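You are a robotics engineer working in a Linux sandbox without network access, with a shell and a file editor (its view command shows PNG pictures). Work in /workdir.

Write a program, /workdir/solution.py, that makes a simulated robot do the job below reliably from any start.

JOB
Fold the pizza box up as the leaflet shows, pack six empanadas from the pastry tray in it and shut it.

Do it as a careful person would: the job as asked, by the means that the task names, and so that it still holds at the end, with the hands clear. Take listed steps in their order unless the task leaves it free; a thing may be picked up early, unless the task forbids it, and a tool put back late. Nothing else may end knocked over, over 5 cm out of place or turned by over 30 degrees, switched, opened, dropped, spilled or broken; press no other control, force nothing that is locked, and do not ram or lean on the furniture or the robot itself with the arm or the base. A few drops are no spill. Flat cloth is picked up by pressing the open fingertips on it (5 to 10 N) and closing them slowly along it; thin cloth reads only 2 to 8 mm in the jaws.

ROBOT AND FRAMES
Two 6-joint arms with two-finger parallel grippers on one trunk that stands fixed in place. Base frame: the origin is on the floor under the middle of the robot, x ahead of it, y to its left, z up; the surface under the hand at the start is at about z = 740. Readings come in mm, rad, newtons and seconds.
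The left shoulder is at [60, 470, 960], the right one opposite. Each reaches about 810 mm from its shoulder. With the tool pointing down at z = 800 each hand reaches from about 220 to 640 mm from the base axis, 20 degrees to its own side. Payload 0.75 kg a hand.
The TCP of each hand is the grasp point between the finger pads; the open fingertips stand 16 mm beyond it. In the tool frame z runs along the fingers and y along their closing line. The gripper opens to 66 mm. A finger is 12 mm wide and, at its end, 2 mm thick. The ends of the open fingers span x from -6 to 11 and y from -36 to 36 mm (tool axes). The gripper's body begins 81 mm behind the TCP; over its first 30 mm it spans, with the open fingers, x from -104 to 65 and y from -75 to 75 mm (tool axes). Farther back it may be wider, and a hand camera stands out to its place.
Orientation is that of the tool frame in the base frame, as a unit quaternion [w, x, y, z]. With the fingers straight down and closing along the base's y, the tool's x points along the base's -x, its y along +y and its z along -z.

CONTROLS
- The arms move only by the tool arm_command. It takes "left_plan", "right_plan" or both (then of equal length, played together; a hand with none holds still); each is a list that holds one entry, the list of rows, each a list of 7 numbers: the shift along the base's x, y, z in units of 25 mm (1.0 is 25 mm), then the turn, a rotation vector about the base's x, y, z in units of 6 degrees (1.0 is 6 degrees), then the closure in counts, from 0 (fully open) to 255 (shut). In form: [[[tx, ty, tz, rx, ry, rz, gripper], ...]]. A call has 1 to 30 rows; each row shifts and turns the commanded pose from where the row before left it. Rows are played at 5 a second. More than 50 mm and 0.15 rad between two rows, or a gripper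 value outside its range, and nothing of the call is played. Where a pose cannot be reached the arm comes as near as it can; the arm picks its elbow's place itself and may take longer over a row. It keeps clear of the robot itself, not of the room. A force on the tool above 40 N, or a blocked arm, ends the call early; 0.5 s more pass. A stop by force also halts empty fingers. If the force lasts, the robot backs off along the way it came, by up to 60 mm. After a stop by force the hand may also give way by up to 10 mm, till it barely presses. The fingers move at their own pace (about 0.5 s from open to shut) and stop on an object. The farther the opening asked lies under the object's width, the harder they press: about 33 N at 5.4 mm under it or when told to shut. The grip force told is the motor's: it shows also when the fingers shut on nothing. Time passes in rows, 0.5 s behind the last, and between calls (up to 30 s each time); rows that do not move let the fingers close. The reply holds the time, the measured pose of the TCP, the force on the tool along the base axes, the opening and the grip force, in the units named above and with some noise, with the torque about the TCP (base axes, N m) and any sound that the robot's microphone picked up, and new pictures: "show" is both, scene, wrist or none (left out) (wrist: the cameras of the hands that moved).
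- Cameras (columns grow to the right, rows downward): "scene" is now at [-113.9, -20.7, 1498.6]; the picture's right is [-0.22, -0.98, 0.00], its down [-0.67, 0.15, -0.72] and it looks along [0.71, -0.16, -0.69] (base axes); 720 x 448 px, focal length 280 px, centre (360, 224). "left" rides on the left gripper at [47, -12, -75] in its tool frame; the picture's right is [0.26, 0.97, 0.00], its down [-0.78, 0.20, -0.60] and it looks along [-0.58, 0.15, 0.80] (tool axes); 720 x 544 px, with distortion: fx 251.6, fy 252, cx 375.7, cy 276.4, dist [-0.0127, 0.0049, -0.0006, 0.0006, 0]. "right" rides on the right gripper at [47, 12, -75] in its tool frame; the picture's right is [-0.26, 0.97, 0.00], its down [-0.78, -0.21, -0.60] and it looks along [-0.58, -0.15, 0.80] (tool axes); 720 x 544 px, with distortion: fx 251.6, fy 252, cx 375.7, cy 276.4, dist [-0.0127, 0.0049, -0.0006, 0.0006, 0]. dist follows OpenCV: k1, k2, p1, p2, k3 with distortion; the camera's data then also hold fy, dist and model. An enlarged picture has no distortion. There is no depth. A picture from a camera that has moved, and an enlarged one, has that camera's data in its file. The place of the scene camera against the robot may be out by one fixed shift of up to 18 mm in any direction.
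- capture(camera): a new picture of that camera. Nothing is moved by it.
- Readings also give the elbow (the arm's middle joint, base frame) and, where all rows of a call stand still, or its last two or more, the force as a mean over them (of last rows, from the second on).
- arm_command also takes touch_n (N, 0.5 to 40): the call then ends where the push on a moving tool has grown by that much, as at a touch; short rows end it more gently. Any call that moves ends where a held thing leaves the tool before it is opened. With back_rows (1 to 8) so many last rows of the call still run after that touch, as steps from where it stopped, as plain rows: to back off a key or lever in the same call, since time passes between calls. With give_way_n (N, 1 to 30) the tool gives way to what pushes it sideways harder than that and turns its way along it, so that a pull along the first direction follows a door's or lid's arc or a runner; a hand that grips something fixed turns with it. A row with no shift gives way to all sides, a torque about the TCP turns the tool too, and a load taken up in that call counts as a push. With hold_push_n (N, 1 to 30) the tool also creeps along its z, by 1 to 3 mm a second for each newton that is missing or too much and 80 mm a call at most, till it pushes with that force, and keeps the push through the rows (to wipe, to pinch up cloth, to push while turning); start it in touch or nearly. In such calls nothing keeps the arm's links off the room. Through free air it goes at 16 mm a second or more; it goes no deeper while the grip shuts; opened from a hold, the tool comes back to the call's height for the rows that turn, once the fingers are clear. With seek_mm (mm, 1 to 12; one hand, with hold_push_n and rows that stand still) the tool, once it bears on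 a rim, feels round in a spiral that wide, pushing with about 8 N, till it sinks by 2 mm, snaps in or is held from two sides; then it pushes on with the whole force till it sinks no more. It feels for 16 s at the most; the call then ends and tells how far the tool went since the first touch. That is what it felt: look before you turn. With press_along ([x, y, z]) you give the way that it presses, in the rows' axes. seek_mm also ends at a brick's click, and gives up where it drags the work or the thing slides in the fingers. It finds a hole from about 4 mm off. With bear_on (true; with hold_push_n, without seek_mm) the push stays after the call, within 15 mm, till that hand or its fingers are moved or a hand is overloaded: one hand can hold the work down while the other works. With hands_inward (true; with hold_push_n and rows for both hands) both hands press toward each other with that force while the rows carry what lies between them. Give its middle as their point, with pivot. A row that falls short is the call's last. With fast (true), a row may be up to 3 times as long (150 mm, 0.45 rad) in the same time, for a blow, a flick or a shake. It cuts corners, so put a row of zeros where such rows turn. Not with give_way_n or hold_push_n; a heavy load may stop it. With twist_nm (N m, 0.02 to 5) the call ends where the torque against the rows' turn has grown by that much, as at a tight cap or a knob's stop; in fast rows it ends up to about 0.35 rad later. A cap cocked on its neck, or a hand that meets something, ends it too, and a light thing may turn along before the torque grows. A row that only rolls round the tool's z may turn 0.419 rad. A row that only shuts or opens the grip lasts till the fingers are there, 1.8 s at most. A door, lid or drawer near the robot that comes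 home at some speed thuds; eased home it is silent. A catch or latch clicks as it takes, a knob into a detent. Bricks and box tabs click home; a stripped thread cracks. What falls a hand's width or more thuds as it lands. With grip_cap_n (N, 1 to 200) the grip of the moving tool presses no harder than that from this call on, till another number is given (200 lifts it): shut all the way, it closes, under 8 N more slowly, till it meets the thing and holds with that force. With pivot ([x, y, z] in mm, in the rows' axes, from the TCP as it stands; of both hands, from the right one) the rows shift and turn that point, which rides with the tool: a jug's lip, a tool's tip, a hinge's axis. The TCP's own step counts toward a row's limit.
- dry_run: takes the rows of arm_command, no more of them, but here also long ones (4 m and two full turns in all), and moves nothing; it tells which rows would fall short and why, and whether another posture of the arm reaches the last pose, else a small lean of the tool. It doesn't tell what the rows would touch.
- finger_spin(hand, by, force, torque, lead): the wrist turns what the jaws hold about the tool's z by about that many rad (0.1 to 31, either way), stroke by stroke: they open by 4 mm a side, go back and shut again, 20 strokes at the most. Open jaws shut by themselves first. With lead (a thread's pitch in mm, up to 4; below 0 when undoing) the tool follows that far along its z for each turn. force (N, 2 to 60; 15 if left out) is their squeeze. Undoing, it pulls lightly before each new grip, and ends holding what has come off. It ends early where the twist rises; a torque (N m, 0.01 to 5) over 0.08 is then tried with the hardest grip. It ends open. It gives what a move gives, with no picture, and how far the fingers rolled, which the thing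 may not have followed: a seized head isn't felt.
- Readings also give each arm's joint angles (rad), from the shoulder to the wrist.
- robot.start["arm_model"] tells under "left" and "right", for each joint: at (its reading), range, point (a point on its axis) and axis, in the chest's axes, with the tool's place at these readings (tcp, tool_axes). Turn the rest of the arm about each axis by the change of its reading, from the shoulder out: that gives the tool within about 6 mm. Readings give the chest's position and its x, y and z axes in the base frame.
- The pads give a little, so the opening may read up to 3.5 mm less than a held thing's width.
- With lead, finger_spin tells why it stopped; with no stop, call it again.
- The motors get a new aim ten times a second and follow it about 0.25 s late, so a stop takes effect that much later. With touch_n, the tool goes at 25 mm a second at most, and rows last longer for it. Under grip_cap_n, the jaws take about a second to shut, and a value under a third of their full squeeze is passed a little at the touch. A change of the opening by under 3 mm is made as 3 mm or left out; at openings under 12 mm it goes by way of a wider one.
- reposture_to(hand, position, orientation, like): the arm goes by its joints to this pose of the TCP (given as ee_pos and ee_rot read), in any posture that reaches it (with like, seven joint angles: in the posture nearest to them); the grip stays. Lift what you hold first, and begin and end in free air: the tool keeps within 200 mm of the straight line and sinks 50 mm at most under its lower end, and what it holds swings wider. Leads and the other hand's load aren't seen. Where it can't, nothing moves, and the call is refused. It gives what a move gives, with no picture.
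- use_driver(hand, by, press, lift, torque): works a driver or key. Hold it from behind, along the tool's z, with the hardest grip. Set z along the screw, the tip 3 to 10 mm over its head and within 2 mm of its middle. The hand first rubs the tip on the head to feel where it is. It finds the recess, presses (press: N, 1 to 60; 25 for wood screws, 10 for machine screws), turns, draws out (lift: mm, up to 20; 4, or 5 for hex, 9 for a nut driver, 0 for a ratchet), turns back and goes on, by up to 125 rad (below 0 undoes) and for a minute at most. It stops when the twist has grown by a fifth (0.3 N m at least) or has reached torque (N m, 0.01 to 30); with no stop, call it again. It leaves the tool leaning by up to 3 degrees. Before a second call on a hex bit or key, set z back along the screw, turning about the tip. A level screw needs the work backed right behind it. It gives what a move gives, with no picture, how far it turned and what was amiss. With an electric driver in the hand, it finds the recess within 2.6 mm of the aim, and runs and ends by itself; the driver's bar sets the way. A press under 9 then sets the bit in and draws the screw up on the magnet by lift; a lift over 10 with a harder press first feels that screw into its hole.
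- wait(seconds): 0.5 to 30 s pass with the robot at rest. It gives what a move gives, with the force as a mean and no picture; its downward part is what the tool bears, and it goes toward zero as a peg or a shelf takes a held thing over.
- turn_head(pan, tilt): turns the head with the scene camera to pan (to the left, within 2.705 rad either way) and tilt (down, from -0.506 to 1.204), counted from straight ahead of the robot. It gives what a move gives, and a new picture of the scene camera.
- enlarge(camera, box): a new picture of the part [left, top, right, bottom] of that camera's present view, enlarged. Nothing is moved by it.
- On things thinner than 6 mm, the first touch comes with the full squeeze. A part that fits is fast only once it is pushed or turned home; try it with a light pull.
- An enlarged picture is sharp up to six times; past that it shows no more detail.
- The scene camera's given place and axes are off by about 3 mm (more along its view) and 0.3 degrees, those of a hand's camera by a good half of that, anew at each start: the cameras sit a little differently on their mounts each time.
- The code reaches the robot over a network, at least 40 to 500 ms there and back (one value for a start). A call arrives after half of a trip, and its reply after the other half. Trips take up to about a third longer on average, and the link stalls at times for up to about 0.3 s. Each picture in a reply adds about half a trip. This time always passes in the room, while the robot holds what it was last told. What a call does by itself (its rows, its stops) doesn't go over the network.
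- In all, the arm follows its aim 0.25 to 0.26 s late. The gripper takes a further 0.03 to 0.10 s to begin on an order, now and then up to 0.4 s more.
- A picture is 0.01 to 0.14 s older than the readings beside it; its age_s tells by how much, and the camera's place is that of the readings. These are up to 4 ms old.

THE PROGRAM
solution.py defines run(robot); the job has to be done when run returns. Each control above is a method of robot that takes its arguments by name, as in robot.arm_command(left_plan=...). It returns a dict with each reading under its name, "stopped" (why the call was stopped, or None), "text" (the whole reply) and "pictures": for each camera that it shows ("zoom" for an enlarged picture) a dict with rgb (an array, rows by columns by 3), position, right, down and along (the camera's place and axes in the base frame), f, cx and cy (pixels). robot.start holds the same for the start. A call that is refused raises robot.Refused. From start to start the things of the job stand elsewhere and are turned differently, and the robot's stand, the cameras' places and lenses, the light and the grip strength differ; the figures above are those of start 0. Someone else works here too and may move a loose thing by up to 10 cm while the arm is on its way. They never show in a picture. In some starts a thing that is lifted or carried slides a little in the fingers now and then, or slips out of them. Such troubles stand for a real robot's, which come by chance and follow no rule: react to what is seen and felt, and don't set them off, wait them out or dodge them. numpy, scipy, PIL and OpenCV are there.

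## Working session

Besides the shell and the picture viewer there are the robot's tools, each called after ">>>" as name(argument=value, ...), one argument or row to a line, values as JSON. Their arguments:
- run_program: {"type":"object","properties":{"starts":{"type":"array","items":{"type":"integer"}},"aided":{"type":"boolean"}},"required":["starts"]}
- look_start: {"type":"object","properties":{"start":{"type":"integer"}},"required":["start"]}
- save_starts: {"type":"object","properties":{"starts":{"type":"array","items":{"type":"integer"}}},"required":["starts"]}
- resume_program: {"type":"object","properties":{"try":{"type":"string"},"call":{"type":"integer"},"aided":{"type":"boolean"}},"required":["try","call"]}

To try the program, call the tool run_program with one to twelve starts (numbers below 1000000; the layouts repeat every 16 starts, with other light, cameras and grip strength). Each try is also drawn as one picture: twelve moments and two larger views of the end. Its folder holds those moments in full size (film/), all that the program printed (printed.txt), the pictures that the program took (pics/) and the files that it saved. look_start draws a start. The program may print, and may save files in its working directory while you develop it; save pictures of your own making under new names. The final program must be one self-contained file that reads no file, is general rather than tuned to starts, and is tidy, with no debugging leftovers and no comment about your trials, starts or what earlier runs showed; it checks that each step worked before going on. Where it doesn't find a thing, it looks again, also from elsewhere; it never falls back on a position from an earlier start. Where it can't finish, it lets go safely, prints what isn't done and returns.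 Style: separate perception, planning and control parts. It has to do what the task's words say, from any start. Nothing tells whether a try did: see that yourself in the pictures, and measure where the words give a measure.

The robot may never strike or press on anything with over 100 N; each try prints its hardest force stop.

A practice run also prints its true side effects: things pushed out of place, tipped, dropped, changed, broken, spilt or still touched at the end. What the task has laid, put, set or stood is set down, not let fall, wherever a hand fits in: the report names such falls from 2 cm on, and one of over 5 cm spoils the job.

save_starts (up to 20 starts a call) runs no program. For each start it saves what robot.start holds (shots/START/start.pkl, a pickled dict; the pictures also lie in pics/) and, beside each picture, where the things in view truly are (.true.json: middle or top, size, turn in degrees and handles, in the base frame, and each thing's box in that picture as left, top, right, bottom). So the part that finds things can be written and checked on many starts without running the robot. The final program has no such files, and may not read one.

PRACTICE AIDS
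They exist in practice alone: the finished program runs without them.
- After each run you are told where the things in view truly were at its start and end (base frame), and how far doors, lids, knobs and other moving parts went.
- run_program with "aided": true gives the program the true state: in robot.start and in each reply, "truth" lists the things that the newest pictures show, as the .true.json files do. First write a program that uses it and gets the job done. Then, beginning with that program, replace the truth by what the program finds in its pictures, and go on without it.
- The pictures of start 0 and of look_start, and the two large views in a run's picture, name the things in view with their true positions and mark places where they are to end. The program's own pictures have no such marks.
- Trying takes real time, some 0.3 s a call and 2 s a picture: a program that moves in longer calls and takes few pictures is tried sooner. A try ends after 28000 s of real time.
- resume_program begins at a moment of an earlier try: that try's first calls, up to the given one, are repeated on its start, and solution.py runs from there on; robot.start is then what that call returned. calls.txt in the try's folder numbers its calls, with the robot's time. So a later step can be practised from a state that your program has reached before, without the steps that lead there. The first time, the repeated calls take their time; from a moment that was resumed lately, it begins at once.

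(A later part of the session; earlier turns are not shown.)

```bash
cd /workdir; cat src/30_view.py src/40_things.py src/45_eyes.py; cat dev/build.sh dev/wrap.py
```

```text
# =============================================================================
# Perception
# =============================================================================

PLATE_SHADOW = 240.0    # the robot's own plate hides the table nearer than this from its head
PLACE = ["x", "y", "yaw"]
STEP = 0.16             # least fall in tone across the card's edge
WARM = -0.24            # chroma under which a pixel is wood or pastry, not card, tray or robot
ROBOT_CHROMA = ((0.15, 0.25, 0.33, 0.5, 0.55), (-0.36, -0.13, -0.02, 0.03, 1))  # least, by brightness


class View:
    """A picture with its camera. Its tone is high on white card, low on wood and cut edges."""

    def __init__(self, picture, fixed=False):
        self.fixed = fixed
        self.position = np.array(picture["position"], float)
        self.axes = np.array([picture[name] for name in ("right", "down", "along")], float).T
        self.focal = np.array([picture["f"], picture.get("fy", picture["f"])], float)
        self.centre = np.array([picture["cx"], picture["cy"]], float)
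        self.dist = np.array(picture.get("dist", np.zeros(5)), float)
        rgb = cv2.GaussianBlur(picture["rgb"].astype(np.float32), (0, 0), 0.6)
        red, blue = np.log(rgb[..., 0] + 8), np.log(rgb[..., 2] + 8)
        self.chroma = blue - red
        self.tone = blue - 0.6 * red
        self.bright = rgb.max(axis=2) / np.percentile(rgb.max(axis=2), 92)
        square = np.ones((7, 7), np.uint8)
        white = np.median(self.chroma[(self.bright > 0.8) & (self.chroma > WARM)].tolist() or [0])
        grey = cv2.blur(self.chroma, (5, 5)) - white > np.interp(self.bright, *ROBOT_CHROMA)
        robot = cv2.morphologyEx(grey.astype(np.uint8), cv2.MORPH_OPEN, square)
        self.hidden = cv2.dilate(robot, square)

    def moved(self, error):
        """The same picture, from a camera shifted by error[:3] and turned by error[3:]."""
        view = copy.copy(self)
        view.position = self.position + error[:3]
        view.axes = rotation(np.radians(error[3:])) @ self.axes
        return view

    def project(self, points):
        local = (points - self.position) @ self.axes
        x, y = np.moveaxis(local[..., :2] / np.maximum(local[..., 2:], 1e-3), -1, 0)
        k1, k2, p1, p2, _ = self.dist
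        r2 = np.minimum(x * x + y * y, 5.0)
        gain = 1 + k1 * r2 + k2 * r2 * r2
        return self.centre + self.focal * np.stack(
            [x * gain + 2 * p1 * x * y + p2 * (r2 + 2 * x * x),
             y * gain + 2 * p2 * x * y + p1 * (r2 + 2 * y * y)], axis=-1)

    def onto(self, points, z):
        """Where the lines of sight through these points meet the level z."""
        rays = points - self.position
        return self.position + rays * (z - self.position[2]) / np.minimum(rays[..., 2:], -1e-3)

    def shows(self, points):
        """Which points lie in the picture, clear of the robot's dark parts."""
        clear = self.sample(self.hidden, self.project(points), 1, 0) == 0
        clear &= (points - self.position) @ self.axes[:, 2] > 30
        return clear & (self.onto(points, TABLE)[..., 0] > PLATE_SHADOW) if self.fixed else clear

    def sample(self, image, pixels, outside=0.0, order=1):
        return map_coordinates(image, [pixels[..., 1], pixels[..., 0]], order=order, cval=outside)


def outward(mapping, points, along, out):
    """Outward normals of edges in a plane image of them, and how that image scales across them."""
    spot = mapping(points)
    tangent = mapping(points + 0.5 * along) - spot
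    normal = np.c_[tangent[:, 1], -tangent[:, 0]] / (norm(tangent, axis=1)[:, None] + 1e-9)
    scale = 2 * np.sum((mapping(points + 0.5 * out) - spot) * normal, axis=1)
    return normal * np.sign(scale)[:, None], abs(scale) + 1e-9


def table_grid(centre, half, pitch, z):
    """Level grid of points; rows run along y and columns along x."""
    steps = pitch * np.arange(-int(half / pitch), int(half / pitch) + 1)
    x, y = np.meshgrid(centre[0] + steps, centre[1] + steps)
    return np.stack([x, y, np.full(x.shape, z)], axis=-1)


class Edges:
    """The points at which a view should show white card ending: against the table, or at
    either rim of one of its brown cut edges."""

    def __init__(self, box, view, clear=2.5):
        frames = box.frames()
        parts = []
        for i, (p, (turn, shift)) in enumerate(zip(PANELS.values(), frames)):
            rays = (view.position - shift) @ turn - np.c_[p.points, np.full(len(p.cut), CARD / 2)]
            size, facing = norm(rays, axis=1), np.sign(rays[:, 2:])
            width = CARD * np.sum(rays[:, :2] * p.normals, axis=1) / size ** 2 * view.focal[0]
            band, face = p.cut & (width > 1.2), abs(rays[:, 2]) / size > 0.15
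            out, across = p.normals @ turn[:, :2].T, facing * turn[:, 2]
            near, far = (np.c_[p.points, CARD / 2 * (1 + side * facing)] for side in (1, -1))
            for flat, way, chosen, behind in (
                    (near, out, face & ~band, -1), (near, -across, face & band, 0),
                    (near, -across, band & ~face, 1), (far, across, band, 1)):
                parts.append(np.c_[np.tile([i, behind], (len(flat), 1)), flat, way,
                                   np.cross(out, turn[:, 2])][chosen])
        parts = np.vstack(parts)
        self.view, self.panel, behind = view, parts[:, 0].astype(int), parts[:, 1]
        self.flat, out, along = np.hsplit(parts[:, 2:], 3)
        points = self.points(box)
        normal, scale = outward(view.project, points, along, out)
        beside = points - out * (behind * np.minimum(clear / scale, 25))[:, None]
        backed = np.isfinite(self.cover(beside, frames, view, 0.0))
        keep = (self.cover(points, frames, view, 1.0) > 0.985) & (backed * behind >= 0)
        keep &= (backed | (behind <= 0)) & ((points - view.position) @ view.axes[:, 2] > 30)
        self.unmasked = tuple(part[keep & (behind <= 0)] for part in (points, along, out))
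        keep &= view.shows(points)
        self.panel, self.flat = self.panel[keep], self.flat[keep]
        self.pixels, self.normal = view.project(points[keep]), normal[keep]

    def cover(self, points, frames, view, margin):
        """Share of the way from the camera to each point at which another panel is met."""
        nearest = np.full(len(points), np.inf)
        for i, (p, (turn, shift)) in enumerate(zip(PANELS.values(), frames)):
            eye, rays = (view.position - shift) @ turn, (points - view.position) @ turn
            share = (CARD / 2 - eye[2]) / np.where(rays[:, 2] == 0, 1e-9, rays[:, 2])
            spot = eye[:2] + share[:, None] * rays[:, :2]
            met = (spot @ p.bounds.T < p.limits + margin).all(axis=1) & (share > 0)
            nearest = np.where(met & (self.panel != i), np.minimum(nearest, share), nearest)
        return nearest

    def points(self, box):
        turns, shifts = (np.array(part)[self.panel] for part in zip(*box.frames()))
        return np.einsum("nij,nj->ni", turns, self.flat) + shifts

    def search(self, reach):
        """Offset and strength of the best fall in tone within reach, along each normal."""
        offsets = np.arange(-reach - 1.5, reach + 1.6, 0.5)
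        line = self.pixels[:, None] + offsets[:, None] * self.normal[:, None]
        tone = self.view.sample(self.view.tone, line)
        fall = tone[:, :-4] - tone[:, 4:]
        fall[self.view.sample(self.view.hidden, line, 1, 0)[:, 2:-2] > 0] = 0
        offsets = offsets[2:-2]
        best = 1 + np.argmax((fall * (1 - 0.4 * (offsets / (reach + 1)) ** 2))[:, 1:-1], axis=1)
        before, peak, after = (fall[np.arange(len(best)), best + k] for k in (-1, 0, 1))
        fine = 0.25 * (before - after) / np.minimum(before - 2 * peak + after, -1e-6)
        return offsets[best] + np.clip(fine, -0.5, 0.5), peak * (peak >= np.maximum(before, after))

    def support(self, reach=1.5):
        """For each point, from 0 to 1, how well the picture shows an edge there."""
        return np.clip(self.search(reach)[1] / STEP - 0.5, 0, 1)


def fit(box, views, names, slack, reaches=(12, 6, 3, 2)):
    """Fits the named values of the box, and the views' cameras, to the edges in the pictures.

    slack holds, for each view, None or how far its camera may be out (mm, degrees).
    """
    loose = [i for i, s in enumerate(slack) if s]
    spread = np.hstack([[30.0] * len(names), *(np.repeat(slack[i], 3) for i in loose)])
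    start = np.array([box[name] for name in names])

    def unpack(x):
        errors = dict(zip(loose, x[len(names):].reshape(-1, 6)))
        return (box.changed(dict(zip(names, start + x[:len(names)]))),
                [view.moved(errors[i]) if i in errors else view for i, view in enumerate(views)])

    x = np.zeros(len(spread))
    for reach in reaches:
        trial, cameras = unpack(x)
        edges = [Edges(trial, view, max(2.5, reach / 2)) for view in cameras]
        found = [e.search(reach) for e in edges]

        def misfit(x):
            trial, cameras = unpack(x)
            return np.concatenate([
                (np.sum((view.project(e.points(trial)) - e.pixels) * e.normal, axis=1) - offset)
                [strength > STEP] for view, e, (offset, strength) in zip(cameras, edges, found)])

        error = misfit(x)
        slope = np.stack([(misfit(x + 0.01 * unit) - error) / 0.01 for unit in np.eye(len(x))], 1)
        step = np.zeros(len(x))
        for width in np.geomspace(reach, max(0.5, reach / 5), 5):
            weight = 0.2 / (1 + ((error + slope @ step) / width) ** 2) / max(0.5, reach / 5) ** 2
            step = -np.linalg.solve(slope.T @ (weight[:, None] * slope) + np.diag(spread ** -2),
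                                    slope.T @ (weight * error) + x / spread ** 2)
        x = x + step
    return unpack(x)


def slide(box, view, radius, turn, pitch=4.0):
    """The box, slid and turned over the table to where its outline meets the view's edges:
    a few different places, the best one first."""
    level, size = TABLE + CARD, 480.0
    grid = table_grid(box.origin, size + radius, pitch, level)
    tone = view.sample(view.tone, view.project(grid))
    valid = cv2.erode(view.shows(grid).astype(np.uint8), np.ones((3, 3), np.uint8))
    fall = -np.dstack(np.gradient(tone)[::-1]) * valid[..., None]
    fall = cv2.GaussianBlur(fall / (norm(fall, axis=2, keepdims=True) + STEP), (0, 0), 1.2)
    cells = int(size / pitch)
    peaks = []
    for change in np.arange(-turn, turn + 0.1, 2.0):
        trial = box.changed({"yaw": wrap(box["yaw"] + change)})
        points, along, out = Edges(trial, view).unmasked
        normal, _ = outward(lambda p: view.onto(p, level)[:, :2], points, along, out)
        cell = np.round((view.onto(points, level) - box.origin)[:, :2] / pitch).astype(int)
        inside = (abs(cell) <= cells).all(axis=1)
        stencil = np.zeros((2 * cells + 1, 2 * cells + 1, 2), np.float32)
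        np.add.at(stencil, tuple((cell[inside] + cells).T[::-1]), normal[inside])
        match = cv2.matchTemplate(fall.astype(np.float32), stencil, cv2.TM_CCORR)
        for _ in range(3):
            _, score, _, (column, row) = cv2.minMaxLoc(match)
            x, y, _ = grid[row + cells, column + cells]
            peaks.append((score, trial.changed({"x": x, "y": y})))
            cv2.circle(match, (column, row), 2, -1e9, -1)
    places = []
    for _, place in sorted(peaks, key=lambda peak: -peak[0]):
        if all(norm(place.origin - other.origin) > 7 for other in places):
            places.append(place)
    return places[:5]


def locate(box, view, radius, turn):
    """The box where a view from the head shows it, up to so far from where it was."""
    fitted = [fit(place, [view], PLACE, [None], (8, 4, 2))[0]
              for place in [box, *slide(box, view, radius, turn)]]
    return max(fitted, key=lambda place: evidence(place, [view]))


def evidence(box, views, reach=2.5):
    """Edge points that the views bear out, less a share of those that they should and do not."""
    return sum(np.sum(Edges(box, view).support(reach) - 0.35) for view in views)


def likeliest(box, views, choices):
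    """The box with that one of the choices of values which the views bear out best."""
    return max((box.changed(values) for values in choices), key=lambda b: evidence(b, views))


def agreement(box, view):
    """Share of the box's edges in sight that the view shows; 0 where too few are in sight."""
    support = Edges(box, view).support()
    return support.mean() if len(support) >= 25 else 0.0


Empanada = namedtuple("Empanada", "centre yaw floor", defaults=(TABLE + 4,))


def patches(mask, grid, trim):
    """Outlines (x, y) of the patches of a mask over a table grid, less parts thinner than trim."""
    pitch = grid[0, 1, 0] - grid[0, 0, 0]
    disc = cv2.getStructuringElement(cv2.MORPH_ELLIPSE, (int(trim / pitch) | 1,) * 2)
    mask = cv2.morphologyEx(mask.astype(np.uint8), cv2.MORPH_OPEN, disc)
    outlines, links = cv2.findContours(mask, cv2.RETR_CCOMP, cv2.CHAIN_APPROX_NONE)
    return [(grid[0, 0, :2] + pitch * outline[:, 0]).astype(np.float32)
            for i, outline in enumerate(outlines) if links[0, i, 3] < 0]


def find_empanadas(view, centre, half):
    """Empanadas in a square of the table, whether they lie on the tray, on card or on wood."""
    grid = table_grid(centre, half, 1.5, TABLE + 14)
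    pixels = view.project(grid)
    chroma = view.sample(view.chroma, pixels)
    lit = view.sample(view.bright, pixels) > 0.25
    found = []
    for limit in (WARM, -0.45, -0.6, -0.7, -0.8):
        mask = binary_fill_holes((chroma < limit) & lit) if limit < WARM else (chroma < limit) & lit
        for outline in patches(mask, grid, 13):
            hull = cv2.convexHull(outline)
            m = cv2.moments(hull)
            if not 1700 < m["m00"] < 6000 or cv2.contourArea(outline) < 0.8 * m["m00"]:
                continue
            yaw = np.degrees(np.arctan2(2 * m["mu11"], m["mu20"] - m["mu02"])) / 2
            axes = rz(yaw)[:2, :2]
            low, high = (outline @ axes).min(axis=0), (outline @ axes).max(axis=0)
            length, width = high - low
            middle = axes @ (low + high) / 2
            deep = np.percentile(view.sample(view.chroma, view.project(
                np.c_[0.75 * outline + 0.25 * middle, np.full(len(outline), TABLE + 14)])), 25)
            if (72 < length < 118 and 26 < width < min(68, length / 1.4) and deep < -0.62
                    and all(norm(middle - other.centre) > 30 for other in found)):
                found.append(Empanada(middle, float(yaw)))
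    return found


def find_tray(view):
    """Outline (x, y) of the dark, oblong patch with the most empanadas on it, or None."""
    grid = table_grid((480, 100), 450, 3.0, TABLE + 8)
    pixels = view.project(grid)
    dark = (view.sample(view.bright, pixels, 1) < 0.55) & (view.sample(view.chroma, pixels) > WARM)
    dark &= grid[..., 0] > PLATE_SHADOW
    empanadas = find_empanadas(view, (480, 100), 450)
    best = (0, None)
    for outline in patches(dark, grid, 4):
        corners = cv2.boxPoints(cv2.minAreaRect(outline))
        count = sum(cv2.pointPolygonTest(corners, tuple(e.centre), False) > 0 for e in empanadas)
        if 30000 < cv2.contourArea(corners) < 85000 and count > best[0]:
            best = (count, corners)
    return best[1]


def find_room(view, box):
    """How far from the robot the table is free of white things such as the leaflet's stand."""
    grid = table_grid((700, -280), 330, 3.0, TABLE)
    pixels = view.project(grid)
    white = (view.sample(view.bright, pixels) > 0.6) & (view.sample(view.chroma, pixels) > WARM)
    white = white.astype(np.uint8)
    for outline in box.outlines():
        cells = np.round((view.onto(outline, TABLE) - grid[0, 0])[:, :2] / 3.0).astype(np.int32)
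        cv2.polylines(cv2.fillPoly(white, [cells], 0), [cells], True, 0, 5)
    return min([outline[:, 0].min() for outline in patches(white, grid, 15)
                if cv2.contourArea(outline) > 2500], default=np.inf)


def warm_share(view, centre, axes, half):
    """Share of a small level oblong in which the view shows pastry against card."""
    spots = np.array(list(itertools.product(*(np.linspace(-h, h, 7) for h in half), [0])))
    return np.mean(view.sample(view.chroma, view.project(centre + spots @ axes.T)) < WARM)


TRAY_SIDE = np.array([[x, y, TABLE] for x in (230, 680) for y in (-170, 400)])
FAR_SIDE_OF_TABLE = np.array([[x, y, TABLE] for x in (450, 900) for y in (-620, 60)])


class SceneCamera:
    """The head's camera, with what has been found out about where it really is."""

    def __init__(self, link):
        self.link, self.error, self.whole = link, np.zeros(6), None

    def turn(self, pan, tilt):
        self.whole = View(self.link.call("turn_head", pan=pan, tilt=tilt)["pictures"]["scene"], True)
        return self.whole.moved(self.error)

    def enlarge(self, points, margin):
        """A new, enlarged picture of these points with a margin of table around them."""
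        around = np.vstack([points + [x, y, 0] for x in (-margin, margin) for y in (-margin, margin)])
        pixels = self.whole.moved(self.error).project(around)
        size = np.array(self.whole.tone.shape[::-1])
        extent = size * np.clip((np.ptp(pixels, axis=0) / size).max(), 1 / 6, 1)
        corner = np.clip((pixels.min(axis=0) + pixels.max(axis=0) - extent) / 2, 0, size - extent)
        box = np.r_[corner, corner + extent].astype(int).tolist()
        picture = self.link.call("enlarge", camera="scene", box=box)["pictures"]["zoom"]
        return View(picture, True).moved(self.error)

    def show(self, box):
        return self.enlarge(np.vstack(box.outlines()), 45)

    def calibrate(self, box):
        """Takes the camera's height and tilt from the known size of the blank."""
        view = self.show(box)
        box, (seen,) = fit(box, [view], PLACE, [(10, 0.3)], (10, 5, 3, 2, 2))
        self.error += np.r_[seen.position - view.position,
                            np.degrees(rotvec(seen.axes @ view.axes.T))]
        return box


def align(box, view, doubt):
    """A hand's view, with its camera put where the box's edges show it to be."""
    if doubt > 1.5:
        seen = slide(box, view, 48, 8, pitch=3.0)[0]
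        turn = np.array([0, 0, box["yaw"] - seen["yaw"]])
        place = box.origin + rz(turn[2]) @ (view.position - seen.origin)
        view = view.moved(np.r_[place - view.position, turn])
    reaches = (24, 16, 8, 4) if doubt > 1.5 else (12, 6, 3)
    return fit(box, [view], [], [(2.5 * doubt, 0.6 * doubt)], reaches)[1][0]


def track(box, scene, wrist, folds):
    """The box as the views show it now, and the hand's view (if any) with its camera put right.

    folds is a list of dicts; each gives the angles to be tried together for one or two creases.
    """
    box = locate(box, scene, 120, 30)
    views = [scene] + ([align(box, wrist, 1)] if wrist else [])
    for angles in folds:
        box = likeliest(box, views, [dict(zip(angles, values))
                                     for values in itertools.product(*angles.values())])
    if wrist and folds:
        views[1] = align(box, wrist, 1)
    names = PLACE + list({name: 0 for angles in folds for name in angles})
    box, views = fit(box, views, names, [None, (2.0, 0.5)][:len(views)], (4, 2, 2))
    return box, views[1] if wrist else None


#!/bin/bash
# build.sh final | build.sh dev [last] [resume]
cd /workdir; cat src/[0-9]*.py > /tmp/sol.py
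if [ "$1" = final ]; then cp /tmp/sol.py solution.py; else
( cat /tmp/sol.py; cat dev/wrap.py; echo "LAST=${2:-8}; RESUME='$3'"; [ -n "$4" ] && cat $4 ) > solution.py; fi
python3 -m py_compile solution.py


# ---------------- dev wrapper ----------------
import pickle, sys, types, builtins, traceback, time as _time, os
_m=types.ModuleType('sol'); _m.__dict__.update(globals()); sys.modules['sol']=_m
for _c in list(globals().values()):
    if isinstance(_c,type) and _c.__module__==Job.__module__ and _c is not Job: _c.__module__='sol'
_out=open('out.txt','w')
def print(*a,**k): builtins.print(*a,**k,file=_out,flush=True)
np.set_printoptions(precision=1,suppress=True,linewidth=200)
_NAME={'left':'far','right':'near'}
def _name(n):
    n=n.replace('pizza box ','').replace('lid wing','wing').replace('lid flap','flap')
    return ' '.join(_NAME.get(w,w) for w in n.split())
_PIV={'pizza box':(0,0),'back wall':(0,-111.6),'front wall':(0,111.6),'far side':(126.5,0),'near side':(-126.5,0)}
def _truepose(T):
    a=[];b=[]
    for t in T:
        n=_name(t['name'])
        if n in _PIV: a.append(_PIV[n]); b.append(t.get('pivot',t['centre'])[:2])
    if len(a)<3: return None
    a=np.array(a,float);b=np.array(b,float);a0,b0=a.mean(0),b.mean(0);H=(a-a0).T@(b-b0); y=np.degrees(np.arctan2(H[0,1]-H[1,0],H[0,0]+H[1,1]))
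    return np.r_[b0-rz(y)[:2,:2]@a0,y]
_ab=lambda n:''.join(w[0] for w in n.split())
class D: T={}; log=[]; n=0; job=None; pics=[]; E=[]; last=[]
_call=Link.call
def call(self,name,**k):
    r=_call(self,name,**k); D.n+=1
    T=r.get('truth',[]); D.T.update({_name(t['name']):t['now'] for t in T if 'now' in t}); p=_truepose(T)
    if p is not None: D.T['pose']=p
    if name=='enlarge' or r['pictures']: D.last=T
    D.log.append((name,k,{a:b for a,b in r.items() if a!='pictures'},{a:{x:y for x,y in b.items() if x!='rgb'} for a,b in r['pictures'].items()}))
    if r.get('stopped'):
        s=r['stopped']; f=sys._getframe(); st=[]
        while f: st.append(f); f=f.f_back
        where=[f"{f.f_code.co_name}:{f.f_lineno}" for f in st if 'Job' in f.f_code.co_qualname][:1]
        print(f'   stop#{D.n}','held' if 'held thing' in s else s.split('(')[1][:62],*where)
    for l in r['text'].split('\n'):
        if 'out of reach' in l or 'heard' in l: print(f'   !!#{D.n}',l.replace('out of reach, approached as far as the arm can','OOR')[:130])
    return r
Link.call=call
_track=track; CHEAT=True
def track(box,scene,wrist,folds):
    b,seen=_track(box,scene,wrist,folds); names=list({n:0 for a in folds for n in a})
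    e=(np.array([b[k] for k in PLACE])-D.T['pose']) if 'pose' in D.T else ''
    s=' '.join(f"{_ab(n)}={b[n]:.0f}/{D.T.get(n,np.nan):.0f}" for n in names)
    w=f"w{agreement(b,seen):.2f} {seen.position-wrist.position}" if wrist else ''
    D.pics.append((D.n,dict(box.state),dict(b.state),D.job.camera.error.copy(),wrist and (wrist.position,wrist.axes),dict(D.T),folds,bool(wrist)))
    bad={n:D.T[n] for n in names if n in D.T and abs(b[n]-D.T[n])>7}
    print(f"  look#{D.n} {b['x']:.0f},{b['y']:.0f},{b['yaw']:.0f} e{e} s{agreement(b,scene):.2f}",w,s,'WRONG' if bad else '')
    return (b.changed(bad) if CHEAT else b),seen
_learn=Calibration.learn
def learn(self,S):
    _learn(self,S)
    if len(S)!=1: print('  learn',len(S),[round(float(norm(self.camera(a).position-b.position)),1) for a,b in S])
Calibration.learn=learn
def _wrapm(name,after=None):
    f=getattr(Job,name)
    def g(self,*a,**k):
        r=f(self,*a,**k); after(self,a,r); return r
    setattr(Job,name,g)
def _all(job):
    if 'truth' not in job.link.robot.start: return ''
    r=job.link.call('capture',camera='scene'); return ' '.join(f"{_ab(n)}={v:.0f}" for n,v in sorted(D.T.items()) if n!='pose' and abs(v)>.9)+f" {D.T.get('pose')}"
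_insist=Job.insist
def insist(self,attempt,tries,trouble):
    def a(c):
        try: return attempt(c)
        except Blocked as e: print('  BLOCKED',e,[f'{f.name}:{f.lineno}' for f in traceback.extract_tb(e.__traceback__)][1:4]); raise
    return _insist(self,a,tries,trouble)
Job.insist=insist
_wrapm('stroke',lambda s,a,r:print(f'  stroke {a[0].panel} aim {a[1]} sq {a[2]} full {r}'))
_place=Job.place
def place(self,*a):
    n=D.n; _place(self,*a)
    if D.n>n: print(f'  placed {a[0]} in {D.n-n}')
Job.place=place
_wrapm('look_at_tray',lambda s,a,r:print('  tray',s.tray.mean(0),s.tray[:,1].min().round(),'room',s.room))
_wrapm('calibrate',lambda s,a,r:print('  cal',a[0].hand,len(a[0].model.samples),np.degrees(a[0].model.values[:12]),a[0].model.values[12:]))
_wrapm('raise_front',lambda s,a,r:print('  raised',_all(s)))
_wrapm('push_inner_wall',lambda s,a,r:print('  pushed',_all(s)))
_wrapm('bring_lid_over',lambda s,a,r:print('  over',_all(s)))
_wrapm('tuck_and_press',lambda s,a,r:print('  tucked',_all(s)))
_wrapm('grip',lambda s,a,r:print('  grip',a[0].hand,a[0].gap,r,'lean',np.degrees(np.arcsin(a[1].axes[:2,2]))))
def _emps(job):
    if 'truth' not in job.link.robot.start: return ''
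    T=job.link.call('capture',camera='scene')['truth']; p=D.T['pose']; b=Box(*p)
    return [(*b.local(np.array(t['centre'])).round().astype(int).tolist(),int(wrap(t['yaw']-p[2],180)),t['tilt']) for t in T if t['name']=='empanada' and b.local(np.array(t['centre']))[1]<125],[t['centre'][:2] for t in T if 'tray' in t['name']]
_wrapm('carry',lambda s,a,r:print('  carry',a[0].hand,a[1].centre,r,_emps(s)))
_find=find_empanadas
def find_empanadas(view,centre,half):
    E=_find(view,centre,half); T=[t for t in D.last if t['name']=='empanada']
    if half==120:
        e=[e for e in E if norm(e.centre-centre)<35]
        if e and T: t=min(T,key=lambda t:norm(t['centre'][:2]-e[0].centre)); print('  hover err',e[0].centre-t['centre'][:2],round(wrap(e[0].yaw-t['yaw'],180)),'scene err',centre-t['centre'][:2])
        else: print('  hover',len(e))
    return E
def _save(job,i):
    rob=job.link.robot; rd=job.link.readings; job.link.robot=job.link.readings=None
    pickle.dump((job.__dict__,D.T),open(f'ck{i}.pkl','wb')); job.link.robot=rob; job.link.readings=rd
def run(robot):
    job=Job(robot); first=0; D.job=job
    if RESUME:
        job.__dict__,D.T=pickle.load(open(RESUME,'rb')); job.link.robot=robot; job.link.readings=robot.start; first=int(RESUME[-5])+1
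    steps=job.steps(); t0=_time.time()
    try:
        for i,(name,step) in list(enumerate(steps))[first:LAST+1]:
            print('==',name); step(); job.link.wait(.5); _save(job,i); n=D.n
            print(f'CK{i} call {n} t {job.link.readings["time_s"]:.0f} real {_time.time()-t0:.0f}',_all(job))
        print('DONE',_emps(job))
    except (Failure,robot.Refused) as e:
        print('FAILED',repr(e),[f'{f.name}:{f.lineno}' for f in traceback.extract_tb(e.__traceback__)][1:],_all(job)); job.let_go()
    except Exception: print(traceback.format_exc())
    print('END real',round(_time.time()-t0),'cpu',round(_time.process_time()))
    pickle.dump(D.log,open('log.pkl','wb')); pickle.dump(D.pics,open('looks.pkl','wb'))
```

```bash
cd /workdir; cat dev/x11.py; echo -----; grep -l "'C'" dev/x*.py; wc dev/sk.py; ls runs/069_start0; ls runs | head -100 | tr '\n' ' '; du -sh runs
```

```text
def trial(job,crease,inset,N,push,waits):
    arm=job.right; st=Stroke(job.box.changed({crease.panel:0.0}),crease,100); h=st.hinge; st.inset=inset; st.gap=min(66,st.span(st.inset,0,-3)+4); r0=st.roll=-np.degrees(3.0/(st.gap-4))
    A=lambda r,up,p=0,asked=None:h.pose(st.inset,st.level+up,r,st.gap,(0,-p),asked)
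    arm.travel(A(r0,HOVER)); arm.move(A(r0,14)); arm.push(A(r0,3),A(r0,-.5),A(r0,-.5,9),step=4)
    x,st.level=h.local(arm.fingertip(h.finger)); s0=f"x{x-st.inset:.1f}"; st.inset=x; S=[]
    zi=lambda:h.local(arm.fingertip(h.finger))[1]; zo=lambda:h.local(arm.fingertip(-h.finger))[1]
    def P(r,sq=9):
        gp=st.span(st.inset,st.lifted(r),r); return h.pose(st.inset,st.level,r,gp,(0,-push),gp-sq)
    ok=arm.attempt(A(r0,0,push),P(r0,6),hold=4,grip_cap_n=8); st.inset=min(st.inset,arm.gap-crease.length+1); s0+=f" g{arm.gap:.0f} dz{zo()-zi():.1f}"; za=zo()-zi()
    if ok: ok=arm.attempt(P(-1),P(1),hold=0)
    if ok and N!=8: ok=arm.attempt(P(1),hold=2,grip_cap_n=N)
    top=0; r=next(r for r in np.arange(0,19,.1) if st.lifted(r)>11.5); slope=1/(st.lifted(9)-st.lifted(8))
    if ok: ok=arm.attempt(P(4),hold=0)
    for i in range(12):
        if not ok: break
        ok=arm.attempt(P(r),hold=0,show='wrist'); T=D.T[crease.panel]; top=max(top,T)
        S.append(f"{T:.1f}({sin(T)*crease.length-(zo()-zi()-za):.1f},{arm.gap:.0f},{arm.read('finger_force'):.0f})")
        if T<top-4 or T<3 or T>22: break
        if T>12.3 and waits: job.link.wait(waits); job.link.call('capture',camera='right'); S[-1]+=f">{D.T[crease.panel]:.1f}"
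        r+=slope*(1 if T>11 else 12.5-T)
    s=f"{_ab(crease.panel):3} i{inset} N{N} P{push} w{waits} {s0}: {' '.join(S)} {'' if ok else 'STOP'}"
    with suppress(Blocked): arm.push(h.pose(st.inset,st.level,r*.6,60,(0,-5)),h.pose(st.inset,st.level+10,r*.3,66),hold=0,grip_cap_n=200)
    arm.move(st.hover(),hold=2,grip_cap_n=200)
    m=job.look(arm,{crease.panel:np.arange(-3,80,3.0)}); print('T',s,'rest',round(D.T.get(crease.panel),1),f'#{D.n}')
def expt(job):
    for i,(c,stand) in enumerate(((FAR_WING,'lid'),(NEAR_WING,'lid'))):
        for j,a in enumerate(((6,16,21,20),(8,22,24,0),(8,20,23,10))):
            job.place(stand,18,6); job.right.travel(Stroke(job.box,c,70).hover(),hold=2)
            if j==0: job.look(job.right)
            try: trial(job,c,*a)
            except Blocked as e: print('BL',e); job.let_go(); job.look()
            if D.T[c.panel]>3: break
Job.steps=lambda self:[('survey',self.survey),('x',lambda:expt(self))]
-----
dev/x6.py
  321  1193 22599 dev/sk.py
calls.txt
ck0.pkl
ck1.pkl
film.png
log.pkl
looks.pkl
out.txt
printed.txt
solution.py
002_start0 003_start0 004_start0 005_start0 006_start0 006_start1 006_start14 006_start7 007_start0 008_start0 009_start0 010_start0 011_start1 012_start1 013_start1 014_start1 015_start1 016_start4 017_start4 018_start0 019_start0 020_start0 021_start1 022_start1 023_start3 024_start3 025_start3 026_start3 027_start3 028_start3 029_start3 030_start3 031_start3 032_start3 033_start3 034_start3 035_start3 036_start3 037_start3 038_start3 039_start3 040_start3 041_start3 042_start3 043_start3 044_start3 045_start3 046_start3 047_start3 048_start3 049_start3 050_start3 051_start3 052_start3 053_start3 054_start3 055_start3 056_start12 057_start3 057_start9 058_start11 058_start13 058_start3 058_start4 058_start6 058_start9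 059_start11 059_start13 059_start3 059_start4 059_start6 059_start9 060_start0 060_start11 060_start13 060_start14 060_start4 060_start5 060_start6 060_start9 061_start11 061_start4 061_start5 061_start6 061_start9 062_start11 062_start13 062_start4 062_start5 062_start6 062_start9 063_start13 063_start4 063_start9 064_start13 064_start4 064_start5 064_start6 064_start9 065_start13 740M	runs
```

```bash
cd /workdir; cat dev/x6.py; echo; cat runs/069_start0/out.txt | head -30; ls dev/ck* ; cat dev/sm.py dev/lg.py dev/sheet.py dev/rp.py
```

```text
VAR=[dict(n='A',calls=9,rows=2,lat=0,shut=1),dict(n='B',calls=1,rows=30,lat=0,shut=1),dict(n='C',calls=1,rows=15,lat=6,shut=1),dict(n='D',calls=5,rows=2,lat=0,shut=0)]
def trial(job,crease,v):
    arm=job.right; st=Stroke(job.box.changed({crease.panel:0.0}),crease,100); h=st.hinge; r0=st.roll
    arm.travel(st.above(HOVER)); arm.move(st.above(14))
    arm.push(st.above(3),st.above(-0.5),st.above(-0.5,push=9),step=4)
    x,st.level=h.local(arm.fingertip(h.finger)); x0=x-st.inset; st.inset=min(x,st.inset+1)
    def P(r,sq):
        gap=st.span(st.inset,st.lifted(r),r); return h.pose(st.inset,st.level,r,gap,(v['lat'],-st.PUSH),0 if v['shut'] else gap-sq)
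    ok=arm.attempt(st.above(0,push=st.PUSH),st.grip()) and arm.attempt(P(r0,9),hold=2,grip_cap_n=10) if 0 else arm.attempt(st.above(0,push=st.PUSH),st.grip(),P(r0,9),hold=3,grip_cap_n=10)
    n0=arm.read('finger_force'); g0=arm.gap
    x2,_=h.local(arm.fingertip(h.finger)); dx=x2-st.inset; st.inset=min(st.inset,x2+1)
    rolls=np.linspace(r0,28,v['calls']*v['rows']+1)[1:].reshape(v['calls'],-1); S=[]
    for rr in rolls:
        if not ok: break
        ok=arm.attempt(*[P(r,9) for r in rr],hold=0,show='wrist'); F=arm.read('force')@h.axes; xx,zz=h.local(arm.fingertip(h.finger))
        T=D.T.get(crease.panel,np.nan)+(D.T['inner wall'] if crease is WALL_TOP else 0)
        S.append(f"{T:.0f}/{st.lifted(rr[-1]):.0f}"); last=f"g{arm.gap:.0f} n{arm.read('finger_force'):.0f} F{F[0]:.0f},{F[2]:.0f} x{xx-st.inset:.1f} z{zz-st.level:.1f}"
        if T<.5*st.lifted(rr[-1])-2: break
    s=f"{v['n']} {_ab(crease.panel):3} x{x0:.1f} dx{dx:.1f} g{g0:.0f} n{n0:.0f} {' '.join(S)} {last if S else ''} {'' if ok else 'STOP'}"
    with suppress(Blocked):
        arm.push(shifted(arm.goal,0,66)._replace(wrench=arm.goal.wrench),*st.release(st.lifted(rr[-1]),max(20,rr[-1]))[2:],hold=0,grip_cap_n=12)
    arm.move(st.hover(),hold=2,grip_cap_n=200)
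    job.look(arm,{crease.panel:np.arange(-3,80,3.0)}); print('T',s,'rest',round(D.T.get(crease.panel),1),f'#{D.n}')
def expt(job):
    k=int(abs(job.link.robot.start['right_joint angles'][0])*1e3)%4
    for i,(c,stand) in enumerate(((FAR_SIDE,'far side'),(NEAR_SIDE,'near side'),(WALL_TOP,'wall top'),(FAR_WING,'lid'),(NEAR_WING,'lid'),(LID_FLAP,'lid'))):
        job.place(stand,14,5); job.right.travel(Stroke(job.box,c,70).hover(),hold=2); job.look(job.right)
        for j in range(3):
            try: trial(job,c,VAR[(i+k+j)%4])
            except Blocked as e: print('BL',e); job.let_go(); job.look()
            if D.T[c.panel]>3: break
Job.steps=lambda self:[('survey',self.survey),('x',lambda:expt(self))]

== survey
  look#12 443,-281,21 e[-2.2 -8.1 -0.3] s0.87   
  look#15 443,-281,21 e[-2.2 -8.  -0.3] s0.91   
  look#18 443,-281,21 e[-2.2 -8.1 -0.3] s0.91   
  look#22 443,-281,21 e[-2.3 -8.  -0.3] s0.89   
  look#25 443,-281,21 e[-2.3 -8.  -0.3] s0.89   
  look#29 443,-281,21 e[-2.3 -8.  -0.3] s0.91   
  look#32 443,-281,21 e[-2.3 -8.  -0.3] s0.89   
  learn 7 [2.1, 1.5, 0.7, 0.8, 0.4, 1.8, 3.1]
  learn 7 [2.2, 1.5, 1.4, 0.6, 0.2, 0.9, 1.9]
  learn 7 [2.0, 1.2, 1.0, 0.9, 0.1, 1.1, 1.6]
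  cal right 7 [-0.8  0.2  0.4  1.2  3.3 -1.8  0.  -0.2 -0.9  0.1  0.2  0. ] [ 5.2 -6.9  1.1 -0.2  1.1  2.4]
  look#35 438,-274,21 e[-7.5 -1.  -0.2] s0.87   
  tray [441.9 162.7] 37.0 room 673.0
CK0 call 38 t 88 real 81  [ 445.  -273.    21.4]
== x
  look#41 438,-274,21 e[-7.5 -1.  -0.2] s0.88   
  look#45 417,-279,11 e[-7.5 -1.1 -0.2] s0.88   
  look#47 417,-279,11 e[-7.5 -1.  -0.2] s0.85   
  look#51 393,-278,-1 e[-6.8 -0.8 -0.3] s0.84   
  look#53 393,-278,-1 e[-6.7 -0.8 -0.3] s0.88   
  look#57 421,-324,-1 e[-7.3 -1.2 -0.3] s0.92   
  placed lid in 18
  look#60 421,-324,-1 e[-7.  -0.9 -0.5] s0.85 w0.81 [-0.2  0.6 -1.1]  
  look#89 417,-322,-2 e[-7.4 -1.1 -0.2] s0.87 w0.88 [-0.5 -0.5 -1. ] fw=6/3 
T fw  i6 N16 P21 w20 x0.9 g43 dz-2.6: 10.9(0.1,42,16) 12.2(0.1,42,16) 13.4(0.1,42,15)>13.3 14.2(-0.0,42,14)>14.1 15.1(-0.1,42,16)>14.9 15.7(-0.2,41,15)>15.8 16.3(-0.3,41,13)>14.9 3.5(-8.3,35,0)  rest 3.3 #89
  look#93 417,-322,-2 e[-7.2 -1.1 -0.4] s0.90 w0.93 [ 2.5 -0.2  0.2]  
  look#110 420,-322,-1 e[-7.1 -1.1 -0.2] s0.87 w0.95 [0.7 0.1 0.2] nw=-2/0 
T nw  i6 N16 P21 w20 x-0.7 g44 dz-2.7: 11.3(0.2,44,15) 12.0(0.0,44,15) 12.7(-0.3,44,15)>12.6 0.0(-9.1,40,0)  rest 0.1 #110
  look#127 423,-320,-1 e[-7.  -0.7 -0.2] s0.89 w0.87 [ 0.5 -0.   0.1] nw=-2/0 
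# compact summary of out.txt
import sys,re,glob
for d in sorted(sum((glob.glob(f'/workdir/runs/{a}*') for a in sys.argv[1].split(',')),[])):
    print('\n#####',d.split('/')[-1],end=''); step=-1; lo,hi=(int(a) for a in sys.argv[2:4]) if len(sys.argv)>3 else (0,9)
    names=['finding','folding the side','turning','folding the front','locking','folding the wings','raising','packing','shutting']
    for l in open(d+'/out.txt'):
        l=l.rstrip()
        if l.startswith('=='): step=next((i for i,n in enumerate(names) if l[3:].startswith(n)),step+1); print('\n' if lo<=step<=hi else '',end=''); continue
        if not lo<=step<=hi and not l.startswith(('FAILED','DONE','END','Trace')): continue
        m=re.match(r'  look#(\d+) (\S+) e(\[.*?\])? s(\S+) ?(w\S+ \[.*?\])?(.*)',l)
        if m:
            if m[6].strip(): print(m[6].strip().replace(' WRONG',f' WRONG#{m[1]}'),end=' ')
            if float(m[4])<.5: print(f'(s{m[4]}#{m[1]})',end=' ')
        elif l.startswith('  stroke'): print('>>' if 'True' in l else '>',end=' ')
        elif l.startswith('  placed'): print('P'+l.split()[-1],end=' ')
        elif l.startswith(('  learn','  tray','  cal')): 
            if l.startswith('  learn'): print('L'+l.split()[1],end=' ')
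        elif l.startswith('   stop'): print('['+re.sub(r'(left|right) hand\): the force on the tool passed its limit at','\\1',l[7:]).strip()+']',end=' ')
        else: print(re.sub(r' +',' ',l).strip(),end=' | ')
print()
from rp import *
run=runpath(sys.argv[1]); log=pickle.load(open(run+'/log.pkl','rb'))
for j in range(int(sys.argv[2])-1,min(len(log),int(sys.argv[3]))):
    n,k,r,P=log[j]
    if n!='arm_command': continue
    h='left' if 'left_plan' in k else 'right'
    R=Rotation.from_quat(np.roll(r[h+'_ee_rot'],-1)).as_matrix(); rows=np.array(k[h+'_plan'][0])
    print(j+1,h[0],len(rows),np.array(r[h+'_ee_pos']).round().astype(int),'z',np.degrees(np.arcsin(R[:2,2])).round().astype(int),'F',np.array(r[h+'_force']).round().astype(int),'g',r[h+'_finger_gap'],round(66*(1-rows[-1,6]/255)),'f',round(r[h+'_finger_force']),*(['q',np.degrees(np.delete(r[h+'_joint angles'],2)).round().astype(int)] if len(sys.argv)>4 else []),'STOP' if r['stopped'] else '','OOR' if 'out of reach' in r['text'] else '')
import sys,glob
from PIL import Image, ImageDraw
def sheet(files,out,cols=4,w=400,crop=None):
    ims=[Image.open(f).convert('RGB') for f in files]
    if crop: ims=[i.crop(crop) for i in ims]
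    hs=[int(i.height*w/i.width) for i in ims]; h=max(hs)
    W=Image.new('RGB',(cols*w,h*((len(ims)+cols-1)//cols)))
    for k,(i,f) in enumerate(zip(ims,files)):
        i=i.resize((w,hs[k]),Image.LANCZOS); ImageDraw.Draw(i).text((3,3),f.split('/')[-1][:-4],fill=(255,255,0))
        W.paste(i,((k%cols)*w,(k//cols)*h))
    W.save(out)
if __name__=='__main__':
    cols,w=int(sys.argv[1]),int(sys.argv[2]); sheet(sys.argv[3:],'v/s.png',cols,w)
# offline replay of looks
from data import *
import types, time
G=src(); globals().update({k:v for k,v in G.items() if not k.startswith('__')})
_m=types.ModuleType('sol'); _m.__dict__.update(G); sys.modules['sol']=_m
np.set_printoptions(precision=1,suppress=True,linewidth=200)
class Look: pass
def runpath(r): return r if r.startswith('/') else '/workdir/runs/'+r
def files(run):
    """call number -> picture file"""
    log=pickle.load(open(run+'/log.pkl','rb')); F={}
    for f in sorted(glob.glob(run+'/pics/*.json'),key=lambda f:int(f.split('/')[-1].split('_')[0])):
        if 'true' in f or f.split('/')[-1].startswith('000_'): continue
        F.setdefault(f.split('_')[-1][:-5],[]).append(f[:-5]+'.png')
    want={}
    for j,(n,k,r,P) in enumerate(log):
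        for cam in P: want.setdefault(cam,[]).append(j+1)
    out={}
    for cam,js in want.items():
        fs=F.get(cam,[]); fs=fs[len(fs)-len(js):] if len(fs)>len(js) else fs
        out.update(zip(js,fs))
    return log,out
def looks(run):
    run=runpath(run); log,F=files(run); L={}
    for n,b0,b1,err,w,T,*rest in pickle.load(open(run+'/looks.pkl','rb')):
        l=Look(); l.n=n; l.run=run; l.before=Box(0,0,0).changed(b0); l.after=Box(0,0,0).changed(b1); l.T=T; l.err=err; l.w=w; l.rest=rest
        l.sf=F.get(n-1 if w else n); l.wf=F.get(n) if w else None; l.log=log
        if 'pose' in T: l.true=Box(*T['pose']).changed({k:v for k,v in T.items() if k!='pose'})
        L[n]=l
    return L
def views(l):
    s=View(loadpic(l.sf),True).moved(l.err); w=None
    if l.w: w=View(loadpic(l.wf)); w.position,w.axes=l.w
    return s,w
def draw(box,v,f,reach=1.5,gain=1):
    im=np.ascontiguousarray(np.clip(loadpic(f)['rgb'][...,::-1]*float(gain),0,255).astype(np.uint8)); e=Edges(box,v); s=e.support(reach)
    for p,k in zip(e.pixels,s): cv2.circle(im,tuple(int(round(a*4)) for a in p),5,(0,200,0) if k>.5 else (0,0,255),-1,shift=2)
    return im
def save(ims,cols=2,w=720):
    ims=[cv2.resize(i,(w,int(i.shape[0]*w/i.shape[1])),interpolation=cv2.INTER_AREA) for i in ims]; h=max(i.shape[0] for i in ims)
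    ims=[np.pad(i,((0,h-i.shape[0]),(0,0),(0,0))) for i in ims]; ims+=[ims[0]*0]*(-len(ims)%cols)
    cv2.imwrite('/workdir/v/s.png',np.vstack([np.hstack(ims[i:i+cols]) for i in range(0,len(ims),cols)]))ls: cannot access 'dev/ck*': No such file or directory
```

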